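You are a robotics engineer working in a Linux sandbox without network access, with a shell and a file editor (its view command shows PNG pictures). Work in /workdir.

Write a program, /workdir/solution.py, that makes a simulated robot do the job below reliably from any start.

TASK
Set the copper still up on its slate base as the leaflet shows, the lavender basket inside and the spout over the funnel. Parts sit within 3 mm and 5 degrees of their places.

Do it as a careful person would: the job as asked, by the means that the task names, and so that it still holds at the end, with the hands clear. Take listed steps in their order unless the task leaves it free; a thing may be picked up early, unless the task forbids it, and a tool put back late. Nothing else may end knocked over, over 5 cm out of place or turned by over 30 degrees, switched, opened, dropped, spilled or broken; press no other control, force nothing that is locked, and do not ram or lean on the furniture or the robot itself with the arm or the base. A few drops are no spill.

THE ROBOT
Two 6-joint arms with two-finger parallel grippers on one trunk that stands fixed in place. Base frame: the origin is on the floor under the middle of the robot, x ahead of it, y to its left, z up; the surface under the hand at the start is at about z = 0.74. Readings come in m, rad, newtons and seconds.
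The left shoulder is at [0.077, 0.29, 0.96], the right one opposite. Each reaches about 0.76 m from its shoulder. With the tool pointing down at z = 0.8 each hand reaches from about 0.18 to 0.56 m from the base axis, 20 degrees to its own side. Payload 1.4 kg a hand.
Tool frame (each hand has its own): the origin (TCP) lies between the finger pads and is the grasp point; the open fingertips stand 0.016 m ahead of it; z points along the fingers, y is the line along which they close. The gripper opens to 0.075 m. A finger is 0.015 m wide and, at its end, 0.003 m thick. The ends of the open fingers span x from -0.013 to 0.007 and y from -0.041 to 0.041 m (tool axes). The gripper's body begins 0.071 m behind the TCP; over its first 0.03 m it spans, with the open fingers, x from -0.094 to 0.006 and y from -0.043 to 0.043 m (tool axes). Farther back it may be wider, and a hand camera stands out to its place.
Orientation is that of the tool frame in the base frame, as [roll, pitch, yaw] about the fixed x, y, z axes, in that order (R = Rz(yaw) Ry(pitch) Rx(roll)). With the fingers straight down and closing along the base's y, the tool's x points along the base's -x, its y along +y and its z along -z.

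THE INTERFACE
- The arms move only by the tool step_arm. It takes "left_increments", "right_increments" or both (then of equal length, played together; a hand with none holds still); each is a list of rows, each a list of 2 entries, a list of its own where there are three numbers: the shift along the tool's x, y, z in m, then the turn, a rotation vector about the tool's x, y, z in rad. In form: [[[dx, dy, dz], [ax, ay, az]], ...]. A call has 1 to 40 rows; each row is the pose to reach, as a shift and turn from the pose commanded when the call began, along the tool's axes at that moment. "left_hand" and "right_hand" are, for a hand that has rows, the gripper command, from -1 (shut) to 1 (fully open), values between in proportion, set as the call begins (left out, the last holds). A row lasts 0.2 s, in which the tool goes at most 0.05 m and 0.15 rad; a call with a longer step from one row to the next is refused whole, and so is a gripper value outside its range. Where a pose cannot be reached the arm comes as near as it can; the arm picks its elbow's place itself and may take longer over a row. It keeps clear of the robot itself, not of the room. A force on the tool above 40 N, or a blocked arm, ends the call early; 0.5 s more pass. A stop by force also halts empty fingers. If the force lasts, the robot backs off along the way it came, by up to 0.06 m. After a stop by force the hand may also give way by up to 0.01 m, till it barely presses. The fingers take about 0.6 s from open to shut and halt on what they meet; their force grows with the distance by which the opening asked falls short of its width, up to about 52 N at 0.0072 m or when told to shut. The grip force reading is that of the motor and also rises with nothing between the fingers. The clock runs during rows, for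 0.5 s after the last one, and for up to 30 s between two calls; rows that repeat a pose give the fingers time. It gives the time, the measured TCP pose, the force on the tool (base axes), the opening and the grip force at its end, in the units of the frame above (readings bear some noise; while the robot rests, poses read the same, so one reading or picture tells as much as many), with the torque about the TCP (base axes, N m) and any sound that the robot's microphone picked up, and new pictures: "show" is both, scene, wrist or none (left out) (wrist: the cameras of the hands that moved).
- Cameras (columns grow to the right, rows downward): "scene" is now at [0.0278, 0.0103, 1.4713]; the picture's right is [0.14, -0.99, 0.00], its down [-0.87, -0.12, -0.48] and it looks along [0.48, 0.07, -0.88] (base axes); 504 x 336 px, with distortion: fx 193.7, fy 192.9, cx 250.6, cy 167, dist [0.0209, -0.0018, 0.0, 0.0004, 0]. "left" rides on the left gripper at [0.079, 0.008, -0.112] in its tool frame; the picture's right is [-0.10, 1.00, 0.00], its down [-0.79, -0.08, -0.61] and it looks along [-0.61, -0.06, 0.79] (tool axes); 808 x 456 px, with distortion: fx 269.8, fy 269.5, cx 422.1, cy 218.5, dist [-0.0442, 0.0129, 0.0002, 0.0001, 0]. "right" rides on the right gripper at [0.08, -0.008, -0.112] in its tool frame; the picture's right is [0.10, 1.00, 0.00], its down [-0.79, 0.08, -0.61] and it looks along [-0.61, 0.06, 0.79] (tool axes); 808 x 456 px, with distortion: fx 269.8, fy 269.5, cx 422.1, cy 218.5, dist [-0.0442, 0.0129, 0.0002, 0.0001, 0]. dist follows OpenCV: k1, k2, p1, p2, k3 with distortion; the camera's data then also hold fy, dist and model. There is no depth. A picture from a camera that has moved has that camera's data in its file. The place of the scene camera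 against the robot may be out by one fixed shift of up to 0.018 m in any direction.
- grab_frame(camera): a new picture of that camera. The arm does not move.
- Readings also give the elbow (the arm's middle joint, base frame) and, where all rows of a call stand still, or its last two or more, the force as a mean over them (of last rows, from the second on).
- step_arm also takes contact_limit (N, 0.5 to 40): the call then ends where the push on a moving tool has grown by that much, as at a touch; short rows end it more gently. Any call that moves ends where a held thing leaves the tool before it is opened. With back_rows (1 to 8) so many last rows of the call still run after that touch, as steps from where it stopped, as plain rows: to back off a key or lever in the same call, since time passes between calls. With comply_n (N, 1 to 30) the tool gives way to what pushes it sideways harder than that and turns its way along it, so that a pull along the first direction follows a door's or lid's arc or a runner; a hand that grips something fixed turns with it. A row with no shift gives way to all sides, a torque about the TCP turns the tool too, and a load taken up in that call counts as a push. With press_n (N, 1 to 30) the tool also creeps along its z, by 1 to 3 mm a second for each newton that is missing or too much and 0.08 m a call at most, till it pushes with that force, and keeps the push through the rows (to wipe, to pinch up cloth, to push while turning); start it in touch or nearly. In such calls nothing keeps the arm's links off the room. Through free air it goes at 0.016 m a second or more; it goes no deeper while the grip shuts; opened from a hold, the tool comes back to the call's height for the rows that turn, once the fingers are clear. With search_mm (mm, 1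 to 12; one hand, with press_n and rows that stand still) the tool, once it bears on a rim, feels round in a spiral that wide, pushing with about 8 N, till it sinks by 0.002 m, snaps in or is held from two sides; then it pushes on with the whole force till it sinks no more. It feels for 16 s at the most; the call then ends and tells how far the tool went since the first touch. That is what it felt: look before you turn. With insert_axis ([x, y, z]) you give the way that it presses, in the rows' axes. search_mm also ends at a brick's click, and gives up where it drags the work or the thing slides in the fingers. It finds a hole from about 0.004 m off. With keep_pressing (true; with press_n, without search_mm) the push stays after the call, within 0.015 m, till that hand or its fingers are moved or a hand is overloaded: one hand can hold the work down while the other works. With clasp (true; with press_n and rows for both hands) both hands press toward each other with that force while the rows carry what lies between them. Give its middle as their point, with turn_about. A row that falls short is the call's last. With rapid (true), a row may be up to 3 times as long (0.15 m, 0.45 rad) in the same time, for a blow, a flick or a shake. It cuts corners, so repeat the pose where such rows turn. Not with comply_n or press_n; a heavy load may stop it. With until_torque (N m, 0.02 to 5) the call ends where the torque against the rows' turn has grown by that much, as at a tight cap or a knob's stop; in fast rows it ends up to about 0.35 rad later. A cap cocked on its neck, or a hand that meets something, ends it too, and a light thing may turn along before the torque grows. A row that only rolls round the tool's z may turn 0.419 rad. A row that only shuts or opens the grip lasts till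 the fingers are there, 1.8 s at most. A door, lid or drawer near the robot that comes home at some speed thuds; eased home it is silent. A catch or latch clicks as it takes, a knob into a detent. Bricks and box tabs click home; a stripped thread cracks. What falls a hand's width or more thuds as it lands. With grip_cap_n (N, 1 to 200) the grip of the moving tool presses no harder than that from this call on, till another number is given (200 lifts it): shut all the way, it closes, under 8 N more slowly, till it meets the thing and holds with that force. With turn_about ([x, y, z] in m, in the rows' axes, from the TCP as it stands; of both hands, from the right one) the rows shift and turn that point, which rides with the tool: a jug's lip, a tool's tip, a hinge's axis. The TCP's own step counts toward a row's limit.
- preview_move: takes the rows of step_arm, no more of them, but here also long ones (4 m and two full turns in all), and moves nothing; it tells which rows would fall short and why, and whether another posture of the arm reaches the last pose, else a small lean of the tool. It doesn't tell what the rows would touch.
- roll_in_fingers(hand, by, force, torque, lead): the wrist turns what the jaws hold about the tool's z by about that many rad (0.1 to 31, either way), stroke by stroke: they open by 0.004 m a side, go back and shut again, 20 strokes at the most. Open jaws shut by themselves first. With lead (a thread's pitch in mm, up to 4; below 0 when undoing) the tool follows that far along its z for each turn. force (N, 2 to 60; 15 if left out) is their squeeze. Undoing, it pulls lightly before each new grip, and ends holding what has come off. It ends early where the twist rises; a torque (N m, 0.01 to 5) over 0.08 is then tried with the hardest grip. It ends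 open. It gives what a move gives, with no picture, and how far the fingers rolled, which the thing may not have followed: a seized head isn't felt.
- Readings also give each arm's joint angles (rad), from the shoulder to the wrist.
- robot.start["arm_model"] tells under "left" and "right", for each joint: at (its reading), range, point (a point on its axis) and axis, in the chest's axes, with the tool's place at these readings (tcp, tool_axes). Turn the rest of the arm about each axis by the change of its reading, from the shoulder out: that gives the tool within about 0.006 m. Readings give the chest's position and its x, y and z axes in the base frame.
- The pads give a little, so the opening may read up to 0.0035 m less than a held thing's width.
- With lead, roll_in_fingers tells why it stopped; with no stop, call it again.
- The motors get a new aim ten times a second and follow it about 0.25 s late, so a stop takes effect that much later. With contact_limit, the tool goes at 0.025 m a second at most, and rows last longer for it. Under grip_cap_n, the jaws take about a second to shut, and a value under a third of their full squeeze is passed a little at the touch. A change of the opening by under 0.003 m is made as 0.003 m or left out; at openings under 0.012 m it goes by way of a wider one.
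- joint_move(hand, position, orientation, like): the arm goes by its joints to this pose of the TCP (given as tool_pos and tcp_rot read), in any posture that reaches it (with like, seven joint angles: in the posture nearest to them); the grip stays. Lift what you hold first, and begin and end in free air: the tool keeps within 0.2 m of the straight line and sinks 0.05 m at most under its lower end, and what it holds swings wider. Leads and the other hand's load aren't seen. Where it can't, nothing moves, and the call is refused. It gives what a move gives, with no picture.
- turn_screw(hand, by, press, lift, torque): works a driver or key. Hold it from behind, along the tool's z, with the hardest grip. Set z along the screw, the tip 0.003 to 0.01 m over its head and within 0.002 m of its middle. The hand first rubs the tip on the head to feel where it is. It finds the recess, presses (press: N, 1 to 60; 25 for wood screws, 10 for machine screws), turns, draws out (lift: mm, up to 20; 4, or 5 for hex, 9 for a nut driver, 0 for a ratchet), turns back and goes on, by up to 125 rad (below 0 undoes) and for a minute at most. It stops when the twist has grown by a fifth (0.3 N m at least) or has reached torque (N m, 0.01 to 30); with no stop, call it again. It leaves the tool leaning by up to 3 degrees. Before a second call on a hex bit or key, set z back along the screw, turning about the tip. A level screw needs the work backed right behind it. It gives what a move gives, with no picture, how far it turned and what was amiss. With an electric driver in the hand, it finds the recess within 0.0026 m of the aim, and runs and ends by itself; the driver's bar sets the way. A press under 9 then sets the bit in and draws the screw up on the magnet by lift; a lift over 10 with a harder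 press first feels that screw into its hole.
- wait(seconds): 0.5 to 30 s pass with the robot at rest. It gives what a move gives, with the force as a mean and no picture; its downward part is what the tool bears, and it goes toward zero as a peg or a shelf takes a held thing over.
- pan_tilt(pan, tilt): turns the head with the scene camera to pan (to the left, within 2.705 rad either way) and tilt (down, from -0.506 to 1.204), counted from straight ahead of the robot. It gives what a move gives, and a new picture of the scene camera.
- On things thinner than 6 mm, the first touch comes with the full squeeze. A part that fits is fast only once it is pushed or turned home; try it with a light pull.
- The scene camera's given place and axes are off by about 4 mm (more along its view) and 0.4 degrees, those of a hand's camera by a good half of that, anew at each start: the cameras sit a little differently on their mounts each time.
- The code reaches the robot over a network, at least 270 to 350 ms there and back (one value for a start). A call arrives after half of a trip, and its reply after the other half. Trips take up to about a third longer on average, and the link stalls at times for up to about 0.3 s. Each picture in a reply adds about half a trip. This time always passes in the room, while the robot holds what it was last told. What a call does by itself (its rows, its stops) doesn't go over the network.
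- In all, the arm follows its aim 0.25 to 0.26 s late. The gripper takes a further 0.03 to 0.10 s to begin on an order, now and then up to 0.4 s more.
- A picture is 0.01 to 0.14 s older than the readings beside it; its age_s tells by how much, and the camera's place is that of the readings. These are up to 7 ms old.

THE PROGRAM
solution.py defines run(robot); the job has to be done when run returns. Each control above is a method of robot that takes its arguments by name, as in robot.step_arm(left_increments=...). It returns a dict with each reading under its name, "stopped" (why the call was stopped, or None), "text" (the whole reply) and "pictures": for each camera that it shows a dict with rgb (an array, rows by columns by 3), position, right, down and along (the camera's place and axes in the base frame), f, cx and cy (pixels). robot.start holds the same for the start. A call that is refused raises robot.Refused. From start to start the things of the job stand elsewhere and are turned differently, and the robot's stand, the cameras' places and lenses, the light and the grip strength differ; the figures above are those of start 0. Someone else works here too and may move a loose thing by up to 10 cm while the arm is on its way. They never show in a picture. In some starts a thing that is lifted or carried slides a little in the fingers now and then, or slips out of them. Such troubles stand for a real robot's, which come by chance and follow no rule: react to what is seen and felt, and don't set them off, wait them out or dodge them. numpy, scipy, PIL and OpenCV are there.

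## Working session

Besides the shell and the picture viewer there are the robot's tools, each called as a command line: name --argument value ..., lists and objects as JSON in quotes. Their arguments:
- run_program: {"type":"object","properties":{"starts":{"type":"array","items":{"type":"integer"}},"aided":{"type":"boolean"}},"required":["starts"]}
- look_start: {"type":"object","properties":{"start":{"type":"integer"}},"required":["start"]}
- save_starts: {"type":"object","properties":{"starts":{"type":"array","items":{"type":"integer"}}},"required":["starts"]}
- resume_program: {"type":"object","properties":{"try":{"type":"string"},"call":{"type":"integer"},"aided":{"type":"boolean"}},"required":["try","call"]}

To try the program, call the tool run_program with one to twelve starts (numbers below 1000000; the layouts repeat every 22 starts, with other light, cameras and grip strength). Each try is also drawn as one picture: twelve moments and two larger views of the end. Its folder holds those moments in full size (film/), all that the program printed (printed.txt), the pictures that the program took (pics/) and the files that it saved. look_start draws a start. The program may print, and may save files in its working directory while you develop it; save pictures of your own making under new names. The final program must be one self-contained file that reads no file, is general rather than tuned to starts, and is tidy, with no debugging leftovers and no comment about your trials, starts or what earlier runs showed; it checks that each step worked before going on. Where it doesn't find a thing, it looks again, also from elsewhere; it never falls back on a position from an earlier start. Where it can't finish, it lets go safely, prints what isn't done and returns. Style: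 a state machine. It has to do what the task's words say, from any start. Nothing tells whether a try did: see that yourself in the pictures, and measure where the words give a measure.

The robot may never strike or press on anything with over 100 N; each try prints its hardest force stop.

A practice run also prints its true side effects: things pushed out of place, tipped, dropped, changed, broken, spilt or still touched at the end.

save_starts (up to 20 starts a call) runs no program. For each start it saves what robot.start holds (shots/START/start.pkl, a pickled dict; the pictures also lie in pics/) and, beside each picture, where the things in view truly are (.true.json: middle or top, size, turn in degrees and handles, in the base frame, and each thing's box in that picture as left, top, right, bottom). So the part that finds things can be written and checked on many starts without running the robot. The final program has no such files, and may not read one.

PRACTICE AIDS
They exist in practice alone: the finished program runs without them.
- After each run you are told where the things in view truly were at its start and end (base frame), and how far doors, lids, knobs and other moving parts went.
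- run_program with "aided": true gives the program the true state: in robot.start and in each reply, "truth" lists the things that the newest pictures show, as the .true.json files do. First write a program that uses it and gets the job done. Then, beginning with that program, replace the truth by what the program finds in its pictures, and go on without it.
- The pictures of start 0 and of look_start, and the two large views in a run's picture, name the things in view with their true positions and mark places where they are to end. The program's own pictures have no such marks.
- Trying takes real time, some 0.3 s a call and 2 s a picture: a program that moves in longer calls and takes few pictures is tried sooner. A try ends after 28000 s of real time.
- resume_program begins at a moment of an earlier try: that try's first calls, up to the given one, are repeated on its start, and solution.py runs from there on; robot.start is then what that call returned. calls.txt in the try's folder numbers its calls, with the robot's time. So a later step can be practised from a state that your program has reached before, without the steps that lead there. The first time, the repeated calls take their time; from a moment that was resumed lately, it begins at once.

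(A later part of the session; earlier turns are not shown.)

View /workdir/runs/012_start3/film.png

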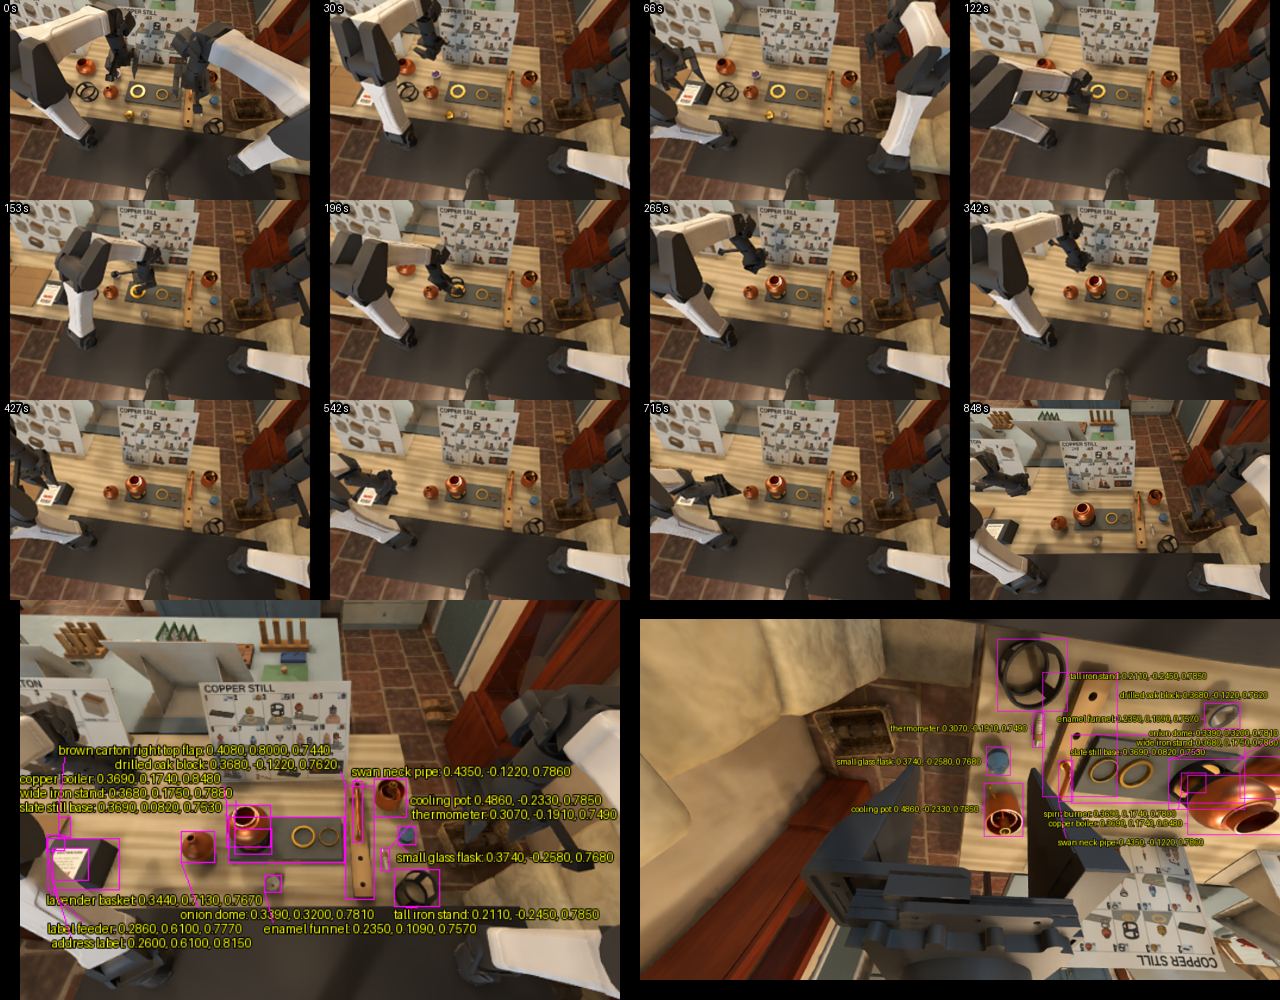

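```bash
cd /workdir; wc -l src/*; cat src/00_head.py src/70_motion.py
```

```text
    91 src/00_head.py
   108 src/10_kinematics.py
   154 src/20_mesh.py
    77 src/30_shapes.py
   361 src/40_vision.py
   334 src/50_find.py
   174 src/60_room.py
   281 src/65_plan.py
   136 src/70_motion.py
   399 src/80_job.py
  2115 total
"""Sets up the copper still on its slate base, in the order of the leaflet.

The hand cameras fit known outlines of the parts; the same fit calibrates the soft arms.
A state machine then takes each part through look, plan, pick, carry, seat and check.
"""
import collections
import contextlib
import functools
import itertools

import cv2
import numpy as np
from scipy import ndimage, sparse
from scipy.spatial import cKDTree
from scipy.spatial.distance import cdist
from scipy.spatial.transform import Rotation

MM = 0.001
DEG = np.pi / 180
TABLE_Z = 0.74
HANDS = ("left", "right")
X, Y, Z = np.eye(3)


# ---------------------------------------------------------------- poses

def turn(vector):
    return cv2.Rodrigues(np.asarray(vector, float))[0]


def turn_vector(R):
    return Rotation.from_matrix(R).as_rotvec()


def rot(axis, angle):
    """Turns about the x, y or z axis (0, 1, 2), one for each angle."""
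    i, j = (axis + 1) % 3, (axis + 2) % 3
    R = np.zeros(np.shape(angle) + (3, 3))
    R[..., axis, axis] = 1
    R[..., i, i] = R[..., j, j] = np.cos(angle)
    R[..., j, i] = np.sin(angle)
    R[..., i, j] = -R[..., j, i]
    return R


rot_x, rot_y, rot_z = (functools.partial(rot, axis) for axis in range(3))


def pose(R=np.eye(3), p=(0, 0, 0)):
    M = np.zeros(np.broadcast_shapes(R.shape[:-2], np.shape(p)[:-1]) + (4, 4))
    M[..., :3, :3], M[..., :3, 3], M[..., 3, 3] = R, p, 1
    return M


def shift(x=0.0, y=0.0, z=0.0):
    return pose(p=(x, y, z))


def inverse(M):
    back = np.swapaxes(M[..., :3, :3], -1, -2)
    return pose(back, -(back @ M[..., :3, 3:])[..., 0])


def apply(M, points):
    """Points carried by one pose, or one set of points (k, 3) carried by each of many poses."""
    if M.ndim > 2:
        return points @ np.swapaxes(M[..., :3, :3], -1, -2) + M[..., None, :3, 3]
    return np.asarray(points) @ M[:3, :3].T + M[:3, 3]


def unit(v):
    return v / (np.linalg.norm(v, axis=-1, keepdims=True) + 1e-12)


def angle_between(a, b):
    return np.arccos(np.clip(unit(a) @ unit(b), -1, 1))


def wrap(a):
    return (a + np.pi) % (2 * np.pi) - np.pi


def heading(v):
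    return np.arctan2(v[1], v[0])


def pointing_down(yaw=0.0, pitch=0.0, roll=0.0):
    """Tool axes with the fingers down, then leant by pitch towards the bearing yaw."""
    return rot_z(yaw) @ rot_y(np.pi - pitch) @ rot_z(roll)


# ---------------------------------------------------------------- moving an arm

class Trouble(Exception):
    """A step did not go as planned."""


class Arm:
    """Drives one arm by true tool poses, and makes up for the lag of its soft joints."""

    LONGEST_STEP, WIDEST_TURN, MOST_ROWS = 0.04, 0.12, 40
    FRICTION = np.array([1.7, 5.6, 3.2, 2.6, 2.2, 3.0]) * 1e-3  # rad by which each joint trails its motion
    GIVE = np.array([12.5, 12.5, 12.5, 55, 50, 50]) * 1e-3  # rad per N m
    REVERSAL, MOST_BIAS = 0.006, 0.02

    def __init__(self, robot, room, hand):
        self.robot, self.room, self.world, self.hand = robot, room, room.world, hand
        self.calibration = self.world.arms[hand]
        self.command = tool_pose(robot.start, hand)
        self.drag, self.bias = np.zeros((2, 6))
        self.read(robot.start)

    def read(self, reply):
        self.q = solve_joints(self.hand, tool_pose(reply, self.hand))[0]
        self.gap = reply[self.hand + "_finger_gap"]
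        self.picture = reply["pictures"].get(self.hand)
        self.refresh()

    def refresh(self):
        thing = self.held()
        self.calibration.payload = () if thing is None else ((6, MASS[thing.name], apply(thing.pose, thing.mesh.mass_centre)),)
        self.tool = self.calibration.frames(self.q, self.calibration.play)[-1]
        self.world.tools[self.hand] = self.tool
        self.room.set_arm(self.hand, self.tool, self.gap, self.load())

    def held(self):
        return next((thing for thing in self.world.things.values() if thing.holder == self.hand), None)

    def load(self):
        thing = self.held()
        if thing is None:
            return None
        return np.column_stack([apply(thing.pose, thing.mesh.spheres[:, :3]), thing.mesh.spheres[:, 3]])

    def view(self):
        return View(self.calibration, self.picture, self.q, self.gap)

    def send(self, poses, picture=False, gap=None):
        """Plays commanded poses, one to a row."""
        options = {} if gap is None else {self.hand + "_hand": float(np.clip(2 * gap / FULL_GAP - 1, -1, 1))}
        for first in range(0, len(poses), self.MOST_ROWS):
            part = poses[first:first + self.MOST_ROWS]
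            rows = [[M[:3, 3].tolist(), turn_vector(M[:3, :3]).tolist()] for M in inverse(self.command) @ part]
            if picture and first + len(part) == len(poses):
                options["show"] = "wrist"
            try:
                reply = self.robot.step_arm(**{self.hand + "_increments": rows}, **options)
            except self.robot.Refused as refusal:
                raise Trouble(f"a move was refused: {refusal}") from None
            self.read(reply)
            self.command = tool_pose(reply, self.hand) if reply["stopped"] else part[-1]
            if reply["stopped"]:
                raise Trouble(f"the {self.hand} arm was stopped: {reply['stopped']}")

    def play(self, joints, steps, rest, **options):
        """Goes through commanded joint angles, at most a step's length in each row, and rests there."""
        joints = np.vstack([solve_joints(self.hand, self.command)[0], joints])
        fine = np.arange(4 * len(joints) - 3) / 4
        joints, steps = interpolate(fine, np.arange(len(joints)), joints), np.repeat(steps * np.ones(len(joints) - 1), 4)
        poses = forward(self.hand, joints)
        moves = inverse(poses[:-1]) @ poses[1:]
        rows = np.maximum(np.linalg.norm(moves[:, :3, 3], axis=1) / steps,
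                          np.linalg.norm(turn_vector(moves[:, :3, :3]), axis=1) / self.WIDEST_TURN)
        clock = np.r_[0, np.cumsum(rows + 1e-9)]
        ticks = np.r_[np.linspace(0, clock[-1], int(clock[-1]) + 2)[1:], [clock[-1]] * rest]
        self.send(forward(self.hand, interpolate(ticks, clock, joints)), **options)

    def follow(self, tools, steps, rest=1, free=True, **options):
        """Goes through true tool poses. The commands lead by the expected lag; a free move improves its estimate."""
        last, commands = self.q, []
        for q in map(self.calibration.joints_for, tools):
            self.drag += (np.sign(q - last) - self.drag) * (1 - np.exp(-np.abs(q - last) / self.REVERSAL))
            self.bias *= np.exp(-np.abs(q - last).max() / 0.3)
            sag = self.GIVE * weight_torques(link_frames(self.hand, q), self.calibration.payload)
            commands.append(q + self.FRICTION * self.drag - sag + self.bias)
            last = q
        self.play(commands, steps, rest, **options)
        if free:
            self.bias = np.clip(self.bias + 0.6 * (last - self.q), -self.MOST_BIAS, self.MOST_BIAS)

    def line(self, goal, step=10 * MM, start=None, **options):
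        """Goes straight to a tool pose; by way of a start, if one is given."""
        first = self.tool if start is None else start
        way, swing = goal[:3, 3] - first[:3, 3], turn_vector(goal[:3, :3] @ first[:3, :3].T)
        shares = np.linspace(0, 1, int(np.linalg.norm(way) / 0.01) + 2)[start is None:]
        self.follow([pose(turn(s * swing) @ first[:3, :3], first[:3, 3] + s * way) for s in shares], step, **options)

    def miss(self, goal, point=np.zeros(3)):
        """How far a point of the tool frame is from where it would be at a pose."""
        return apply(self.tool, point) - apply(goal, point)

    def home_in(self, goal, tolerance, point, tries):
        """Corrects till a point of the tool frame is near enough to its place; its height counts half."""
        for _ in range(tries):
            swing = np.linalg.norm(turn_vector(goal[:3, :3] @ self.tool[:3, :3].T))
            if max(np.linalg.norm(self.miss(goal, point) * (1, 1, 0.5)), 0.05 * swing) < tolerance:
                break
            self.line(goal)

    def travel(self, goal, gap=None, skip=(), picture=False):
        """Goes to a tool pose on a path that is clear of all known things."""
        path = self.room.path(self.hand, self.tool, goal, max(self.gap, gap or 0), self.load(), skip)
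        if path is None:
            raise Trouble(f"the {self.hand} arm finds no free way")
        tools, clearance = path
        steps = np.clip(0.9 * ndimage.minimum_filter1d(clearance, 3), 12 * MM, self.LONGEST_STEP)
        self.follow(tools[1:], steps[1:], rest=2, gap=gap, picture=picture)

    def swing(self, goal, picture=False):
        """Goes by the joints to a pose of the readings, high above the table."""
        self.play([solve_joints(self.hand, goal)[0]], self.LONGEST_STEP, 2, picture=picture)

    def grip(self, gap):
        self.send(self.command[None], gap=gap)

    def relax(self):
        """Takes the command back to where the arm is, so that it presses on nothing."""
        self.play([self.q], self.LONGEST_STEP, 0)
        self.drag, self.bias = np.zeros((2, 6))

    def park(self):
        if np.linalg.norm(self.miss(PARK[self.hand])) > 0.02:
            self.travel(PARK[self.hand])


def interpolate(at, places, rows):
    return np.column_stack([np.interp(at, places, column) for column in np.transpose(rows)])
```

```bash
cd /workdir; cat src/80_job.py
```

```text
# ---------------------------------------------------------------- the job

SURVEY = {  # x, y, z of the tool, then yaw, pitch and roll in degrees
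    "left": ((0.25, 0.45, 1.0, 10, 0, 5), (0.33, 0.28, 0.94, 15, -15, -5), (0.26, 0.04, 0.96, 35, -10, 30),
             (0.33, 0.08, 0.99, -30, 0, 0), (0.5, 0.07, 0.98, -25, 50, 100), (0.48, 0.22, 0.96, 50, 15, 65),
             (0.47, 0.31, 0.96, -75, -5, 40), (0.47, 0.45, 0.96, 20, 12, 0)),
    "right": ((0.28, -0.32, 1.0, 0, 0, 0), (0.29, -0.24, 0.95, 80, 20, 80), (0.33, -0.18, 0.93, -40, -25, -25),
              (0.26, -0.08, 0.97, 45, -5, 40), (0.47, -0.06, 0.94, 15, 10, 15), (0.46, -0.12, 0.95, 45, 55, -95),
              (0.44, -0.28, 0.95, 85, -15, -25), (0.53, -0.31, 0.94, -10, 10, -30))}
ANY_WAY, ASIDE = ("seat", "table", "air"), ("table",)


class Job:
    """The state machine. Each state is a method that gives the next one."""

    MOST_SETBACKS = 8
    NEAR_ENOUGH, TRUE_ENOUGH = 2.2 * MM, 3.2 * DEG

    def __init__(self, robot):
        self.world = World()
        self.things = self.world.things
        self.room = Room(self.world)
        self.planner = Planner(self.world, self.room)
        self.arms = {hand: Arm(robot, self.room, hand) for hand in HANDS}
        self.agenda = [(name, ANY_WAY) for name in SEATS]
        self.setbacks = collections.Counter()
        self.missing = {}
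        self.move = self.giver = self.floor = None

    def run(self):
        state = self.survey
        while state is not None:
            state = self.enter(state)

    def enter(self, state):
        try:
            return state()
        except Trouble as trouble:
            print(f"{self.name}: {trouble}")
            self.setbacks[self.name] += 1
            return self.recover if self.setbacks[self.name] <= self.MOST_SETBACKS else self.give_up

    @property
    def name(self):
        return self.agenda[0][0] if self.agenda else "the still"

    @property
    def part(self):
        return self.things[self.name]

    @property
    def arm(self):
        return self.arms[self.move.hand]

    # ------------------------------------------------------------ seeing

    def observe(self, arm):
        """Fits an arm's new picture, and notes the things that are not where they were thought to be."""
        world, view = self.world, arm.view()
        world.age()
        before, doubtful = world.snapshot(), {self.name} & set(world.known())
        for _ in range(2):
            world.restore(before, [view])
            sure = [name for name in world.known() if name not in doubtful]
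            world.fit([view], sure, fingers=arm.held() is None, search=True)
            wrong = {name for name in sure if self.things[name].holder is None and misfits(world, view, name)}
            doubtful |= wrong
            if not wrong:
                break
        for name in sorted(doubtful):
            if not refit(world, view, name):
                self.missing[name] = world.in_room(self.things[name])[:3, 3]
        arm.calibration.play = view.play.copy()
        for each in self.arms.values():
            each.refresh()
        return view

    def look_at(self, target, earlier=()):
        """Takes a picture of a place, from another side than the earlier views."""
        options = []
        for arm in self.arms.values():
            if arm.hand != self.giver:
                with self.room.arms_parked([other(arm.hand)] if self.giver is None else []):
                    tools, costs = self.planner.lookouts(arm.hand, target, arm.gap, arm.load())
                sights = unit((tools @ MOUNT[arm.hand])[:, :3, 3] - target)
                costs = costs + 3 * np.linalg.norm(tools[:, :3, 3] - arm.tool[:3, 3], axis=1) + 3 * (arm.held() is not None)
                for view in earlier:
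                    costs += 5 * np.exp(-np.square(angle_between(sights, view.eye - target) / 0.5))
                options += [(costs[k], arm, tools[k]) for k in cheapest(costs, 1)]
        if not options:
            raise Trouble("there is no free view")
        _, arm, tool = min(options, key=lambda option: option[0])
        if other(arm.hand) != self.giver:
            self.arms[other(arm.hand)].park()
        arm.travel(tool, picture=True)
        return self.observe(arm)

    def find(self, name, volume, views, rolls, heights=(TABLE_Z,)):
        poses = itertools.chain(racked(self.world, name), candidates(volume, name, rolls, heights))
        if locate(self.world, views, name, poses):
            self.missing.pop(name, None)
            return True
        return False

    def seek(self, name):
        """Looks for a thing round its last place, then all over the table."""
        thing, views, last = self.things[name], [], self.missing[name]
        thing.pose = thing.holder = None
        spots = [last[:2]] * 3 + [(x, y) for y in (-0.3, -0.05, 0.2, 0.42) for x in (0.33, 0.52)]
        for count, spot in enumerate(spots, 1):
            views.append(self.look_at(np.r_[spot, TABLE_Z + 0.02], views))
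            if count in (2, 3, len(spots)):
                volume = Volume(views, TABLE_AREA if count > 3 else (last[:2] - 0.18, last[:2] + 0.18))
                volume.keep_to_table(self.room.near_edge, self.room.right_edge)
                for known in set(self.world.known()) & set(LARGE) - {"block"}:
                    volume.bar(volume.footprint(MESHES[known], self.world.in_room(self.things[known]), 0))
                if self.find(name, volume, views, likely_rolls(name), (TABLE_Z, TABLE_Z + 18 * MM)):
                    return
        raise Trouble(f"the {name} is nowhere to be seen")

    # ------------------------------------------------------------ places

    def place(self, name):
        return self.things["base"].pose @ SEATS[name].pose

    def mouth(self, name):
        """The middle of a part's upper opening."""
        return apply(self.things[name].pose, MESHES[name].corners[:, 2].max() * Z)

    def seat_for(self, goal):
        """The part's place, shifted to suit what carries it, and with the goal's turn if that is free."""
        ideal, support = self.place(self.name), SEATS[self.name].support
        R = ideal[:3, :3] @ rot_z(nearest_like_spin(self.name, heading(goal[:3, 0]) - heading(ideal[:3, 0])))
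        if support == "base":
            return pose(R, ideal[:3, 3])
        mouth = self.mouth(support)
        if self.name == "pipe":
            far = self.mouth("pot")
            R = rot_z(heading(far - mouth))
            return pose(R, (*((mouth + far) / 2 - 0.07 * R[:, 0])[:2], ideal[2, 3]))
        way = (ideal[:3, 3] - mouth)[:2]
        return pose(R, (*mouth[:2] + way * min(1, 0.6 * MM / (np.linalg.norm(way) + 1e-9)), ideal[2, 3]))

    def sits_right(self, name, grace=0.0):
        thing = self.things[name]
        if thing.pose is None or thing.holder is not None or name in self.missing:
            return False
        off = inverse(self.place(name)) @ thing.pose
        yaw = heading(off[:3, 0])
        angle = max(angle_between(off[:3, 2], Z), abs(wrap(yaw - nearest_like_spin(name, yaw))))
        middle = thing.mesh.centre * (name == "pipe", 0, 1)
        return np.linalg.norm(apply(off, middle) - middle) < self.NEAR_ENOUGH * (1 + grace) and angle < self.TRUE_ENOUGH * (1 + grace)

    def headroom(self, M, least):
        """The rise, from a least one on, at which the part at a pose is free of all around it."""
        for rise in least + np.arange(0, 60, 5) * MM:
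            points = apply(shift(z=rise) @ M, self.part.mesh.spheres[:, :3])
            if self.room.distances(points, 0, [self.name]).min() > 11 * MM:
                return rise
        return least

    def farthest_back(self, arm, tool, gap):
        """The pose straight back from a grasp that gives the best overview, if the arm can get there."""
        stops = tool @ pose(p=-np.arange(STANDOFF, 0.12, 0.012)[:, None] * Z)
        free = self.room.clearances(arm.hand, stops, gap, [self.name])[:, 1:].min(1) > 8 * MM
        free &= arm.calibration.solve(stops)[1] > 0.06
        return stops[max(np.cumprod(free).sum() - 1, 0)]

    # ------------------------------------------------------------ states

    def survey(self):
        """Pictures the table from both hands, calibrates the arms and finds everything."""
        views = []
        for arm in self.arms.values():
            arm.swing(PARK[arm.hand])
        for aside in (0.0, 0.03):
            for arm in self.arms.values():
                for x, y, z, *angles in SURVEY[arm.hand]:
                    arm.swing(pose(pointing_down(*np.radians(angles)), (x - aside, y + aside, z + aside)), picture=True)
                    views.append(arm.view())
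                arm.swing(PARK[arm.hand])
            if locate_base(self.world, views):
                break
        else:
            print("The slate base is nowhere to be seen.")
            return self.give_up
        fit_afresh(self.world, views)
        volume = Volume(views)
        self.room.near_edge, self.room.right_edge = volume.table_edges()
        volume.keep_to_table(self.room.near_edge, self.room.right_edge)
        volume.bar(volume.footprint(MESHES["base"], self.things["base"].pose))
        for name in LARGE + SMALL:
            if name == SMALL[0]:
                volume.bar(ndimage.binary_dilation(volume.large_things(self.world), iterations=2))
            rolls = likely_rolls(name) if name in SMALL else [0.0]
            if not self.find(name, volume, views, rolls):
                self.missing[name] = apply(next(candidates(volume, name, rolls)), MESHES[name].centre)
            elif name not in ("block", "pipe"):
                volume.bar(volume.footprint(MESHES[name], self.things[name].pose))
        fit_afresh(self.world, views)
        self.room.set_clutter(volume.clutter(volume.large_things(self.world)))
        for arm in self.arms.values():
            arm.refresh()
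        self.floor = volume
        return self.take_stock

    def take_stock(self):
        """Finds what the survey missed, and notes the parts that have to be brought out before the still is built."""
        while self.missing:
            self.seek(next(iter(self.missing)))
            self.room.set_clutter(self.floor.clutter(self.floor.large_things(self.world)))
        self.floor = None
        for name in SEATS:
            self.things[name].pose = levelled(name, self.things[name].pose)
            step = self.planner.time_to_fetch(name)
            if step is not None:
                self.agenda.insert(self.agenda.index((step, ANY_WAY)), (name, ASIDE))
        return self.plan

    def plan(self):
        while self.missing:
            self.seek(next(iter(self.missing)))
        if not self.agenda:
            return self.finish
        self.part.pose = levelled(self.name, self.part.pose)
        ways = self.agenda[0][1] if self.giver is None else ANY_WAY[:2]
        self.move = self.planner.choose(self.name, self.place(self.name), ways, self.giver)
        if self.move is not None:
            return self.approach
        if ways == ASIDE:
            self.agenda.pop(0)
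            return self.plan
        self.look_at(self.part.centre())
        raise Trouble("no grasp is within reach")

    def approach(self):
        """Comes up to the part in two stages, with a picture at each."""
        arm, grasp, planned = self.arm, self.move.grasp, self.part.pose
        if self.giver is None:
            self.arms[other(arm.hand)].park()
        arm.travel(self.farthest_back(arm, planned @ grasp["tool"], grasp["gap"]), grasp["gap"], picture=True)
        for near in (False, True):
            if near:
                arm.line(self.part.pose @ grasp["tool"] @ back(STANDOFF), 18 * MM, rest=2, picture=True)
            view = self.observe(arm)
            corners = self.part.mesh.corners
            moved = np.linalg.norm(apply(self.part.pose, corners) - apply(planned, corners), axis=1).max()
            if self.missing or moved > 7 * MM:
                raise Trouble("things are not as they were")
        return self.grasp

    def grasp(self):
        arm, grasp = self.arm, self.move.grasp
        goal = self.part.pose @ grasp["tool"]
        arm.line(goal, start=goal @ back(STANDOFF - 6 * MM))
        arm.home_in(goal, 1.0 * MM, FINGERTIP, 2)
        if np.linalg.norm(arm.miss(goal, FINGERTIP)) > 3.5 * MM:
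            raise Trouble("the fingers met something")
        arm.grip(0.0)
        if not self.gripping(grasp["width"]):
            raise Trouble(f"the fingers shut to {arm.gap / MM:.0f} mm")
        M = inverse(arm.tool) @ self.part.pose
        M[1, 3] -= apply(M, grasp["point"])[1]
        self.world.put(self.name, M, np.r_[np.array([1, 0.6, 1]) * MM, np.array([1.5, 2.5, 1.5]) * DEG], arm.hand, grasp["point"])
        arm.refresh()
        return self.lift

    def gripping(self, width):
        return max(width - 4.5 * MM, 1.5 * MM) < self.arm.gap < width + 3.5 * MM

    def lift(self):
        """Frees the part: from the other hand, or straight up from where it stood."""
        arm = self.arm
        if self.giver is not None:
            giver, self.giver = self.arms[self.giver], None
            giver.grip(giver.gap + 18 * MM)
            giver.line(giver.tool @ back(STANDOFF))
            giver.park()
        else:
            arm.line(shift(z=self.headroom(self.world.in_room(self.part), 28 * MM)) @ arm.tool)
        return self.carry

    def carry(self):
        """Brings the part over its goal and looks at both."""
        arm = self.arm
        for _ in range(3):
            if not self.gripping(self.move.grasp["width"]):
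                raise Trouble("the part has left the fingers")
            grasp = self.move.grasp.copy()
            grasp["tool"] = inverse(self.part.pose)
            move = self.planner.outlet(arm.hand, self.name, grasp, self.move.goal, self.move.onto)
            if move is None:
                raise Trouble("the part can't be set down as it is held")
            self.move = move
            rise = {"seat": self.headroom(move.goal, SEATS[self.name].depth + 12 * MM), "table": 22 * MM, "air": 0}[move.onto]
            arm.travel(shift(z=rise) @ move.goal @ grasp["tool"], picture=True)
            self.observe(arm)
            if self.missing:
                raise Trouble("things are not as they were")
            slid = self.part.pose @ grasp["tool"]
            if np.linalg.norm(turn_vector(slid[:3, :3])) < 6 * DEG:
                break
        return self.offer if self.move.onto == "air" else self.lower

    def offer(self):
        """Holds the part still for the other hand."""
        self.giver = self.move.hand
        self.world.put(self.name, self.world.in_room(self.part), np.repeat([1.5 * MM, 1 * DEG], 3), about=self.move.grasp["point"])
        self.arm.refresh()
        return self.plan

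    def lower(self):
        """Lets the part straight down till it rests."""
        arm, onto_seat = self.arm, self.move.onto == "seat"
        goal = self.seat_for(self.move.goal) if onto_seat else self.move.goal
        tool, foot = goal @ inverse(self.part.pose), self.part.pose[:3, 3]
        start = shift(z=max(arm.miss(tool, foot)[2], 0)) @ tool
        entry = shift(z=(SEATS[self.name].depth if onto_seat else 0) + 4 * MM) @ tool
        arm.line(shift(z=3 * MM) @ entry, start=start)
        arm.line(entry)
        arm.home_in(entry, (0.9 if onto_seat else 2) * MM, foot, 4)
        for push in (0.8 * MM, 4 * MM):
            arm.line(shift(z=-push) @ tool, 6 * MM, free=False)
            height = arm.miss(tool, foot)[2]
            if height < 1.8 * MM:
                break
        if onto_seat and height > min(0.6 * SEATS[self.name].depth, 7 * MM):
            raise Trouble(f"it stays {height / MM:.0f} mm above its seat")
        return self.release

    def release(self):
        arm, gap = self.arm, self.move.grasp["gap"]
        arm.relax()
        M = self.world.in_room(self.part)
        arm.grip(gap)
        if self.move.onto == "seat":
            tip = (2.5 if self.name == "funnel" else 0.5) * DEG
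            seated = pose(rot_z(heading(M[:3, 0])), (self.seat_for(M)[:3, 3] + (*M[:2, 3], self.place(self.name)[2, 3])) / 2)
            self.world.put(self.name, seated, [1.1 * MM, 1.1 * MM, 0.5 * MM, tip, tip, 1.5 * DEG])
        else:
            self.world.put(self.name, M, np.repeat([2 * MM, 3 * DEG], 3), about=self.part.mesh.centre)
        arm.refresh()
        arm.line(self.farthest_back(arm, arm.tool, gap), 14 * MM, rest=2, picture=True)
        self.observe(arm)
        return self.check

    def check(self):
        if self.move.onto == "seat" and not self.sits_right(self.name, 0.12 * self.setbacks[self.name]):
            raise Trouble("it does not sit in its place")
        if self.move.onto == "seat" or self.agenda[0][1] == ASIDE:
            self.agenda.pop(0)
        elif self.name not in self.missing:
            self.setbacks[self.name] += 1
        return self.plan

    def recover(self):
        """Gets the hands free and the picture of things right again after a setback."""
        if self.things["base"].pose is None:
            return self.survey if self.setbacks[self.name] < 2 else self.give_up
        if self.floor is not None:
            return self.take_stock
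        arm = self.arm if self.move is not None else None
        if arm is not None and arm.held() is not None:
            if self.gripping(self.move.grasp["width"]):
                arm.relax()
                arm.line(shift(z=self.headroom(self.world.in_room(self.part), 0)) @ arm.tool)
                self.missing.pop(self.name, None)
                while self.missing:
                    self.seek(next(iter(self.missing)))
                return self.carry
            self.missing[self.name] = self.world.in_room(self.part)[:3, 3]
            self.part.pose = self.part.holder = None
            arm.refresh()
        if arm is not None and arm.hand != self.giver:
            arm.relax()
            arm.grip(self.move.grasp["gap"])
            if self.room.clearances(arm.hand, arm.tool[None], arm.gap).min() < 12 * MM:
                arm.line(arm.tool @ back(STANDOFF), rest=2, picture=True)
                self.observe(arm)
        return self.plan

    def finish(self):
        for arm in self.arms.values():
            arm.park()
        wrong = [name for name in SEATS if not self.sits_right(name, 0.4)]
        print("Not in place: " + ", ".join(wrong) if wrong else "The still is set up.")

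    def give_up(self):
        print("Not done: " + ", ".join(name for name, ways in self.agenda if ways == ANY_WAY))


def nearest_like_spin(name, yaw):
    """Of the turns about its axis that leave a part the same, the nearest to a yaw."""
    period = np.pi / 2 if "stand" in name else 2 * np.pi
    return yaw if name in ROUND else period * np.round(yaw / period)


def run(robot):
    Job(robot).run()
```

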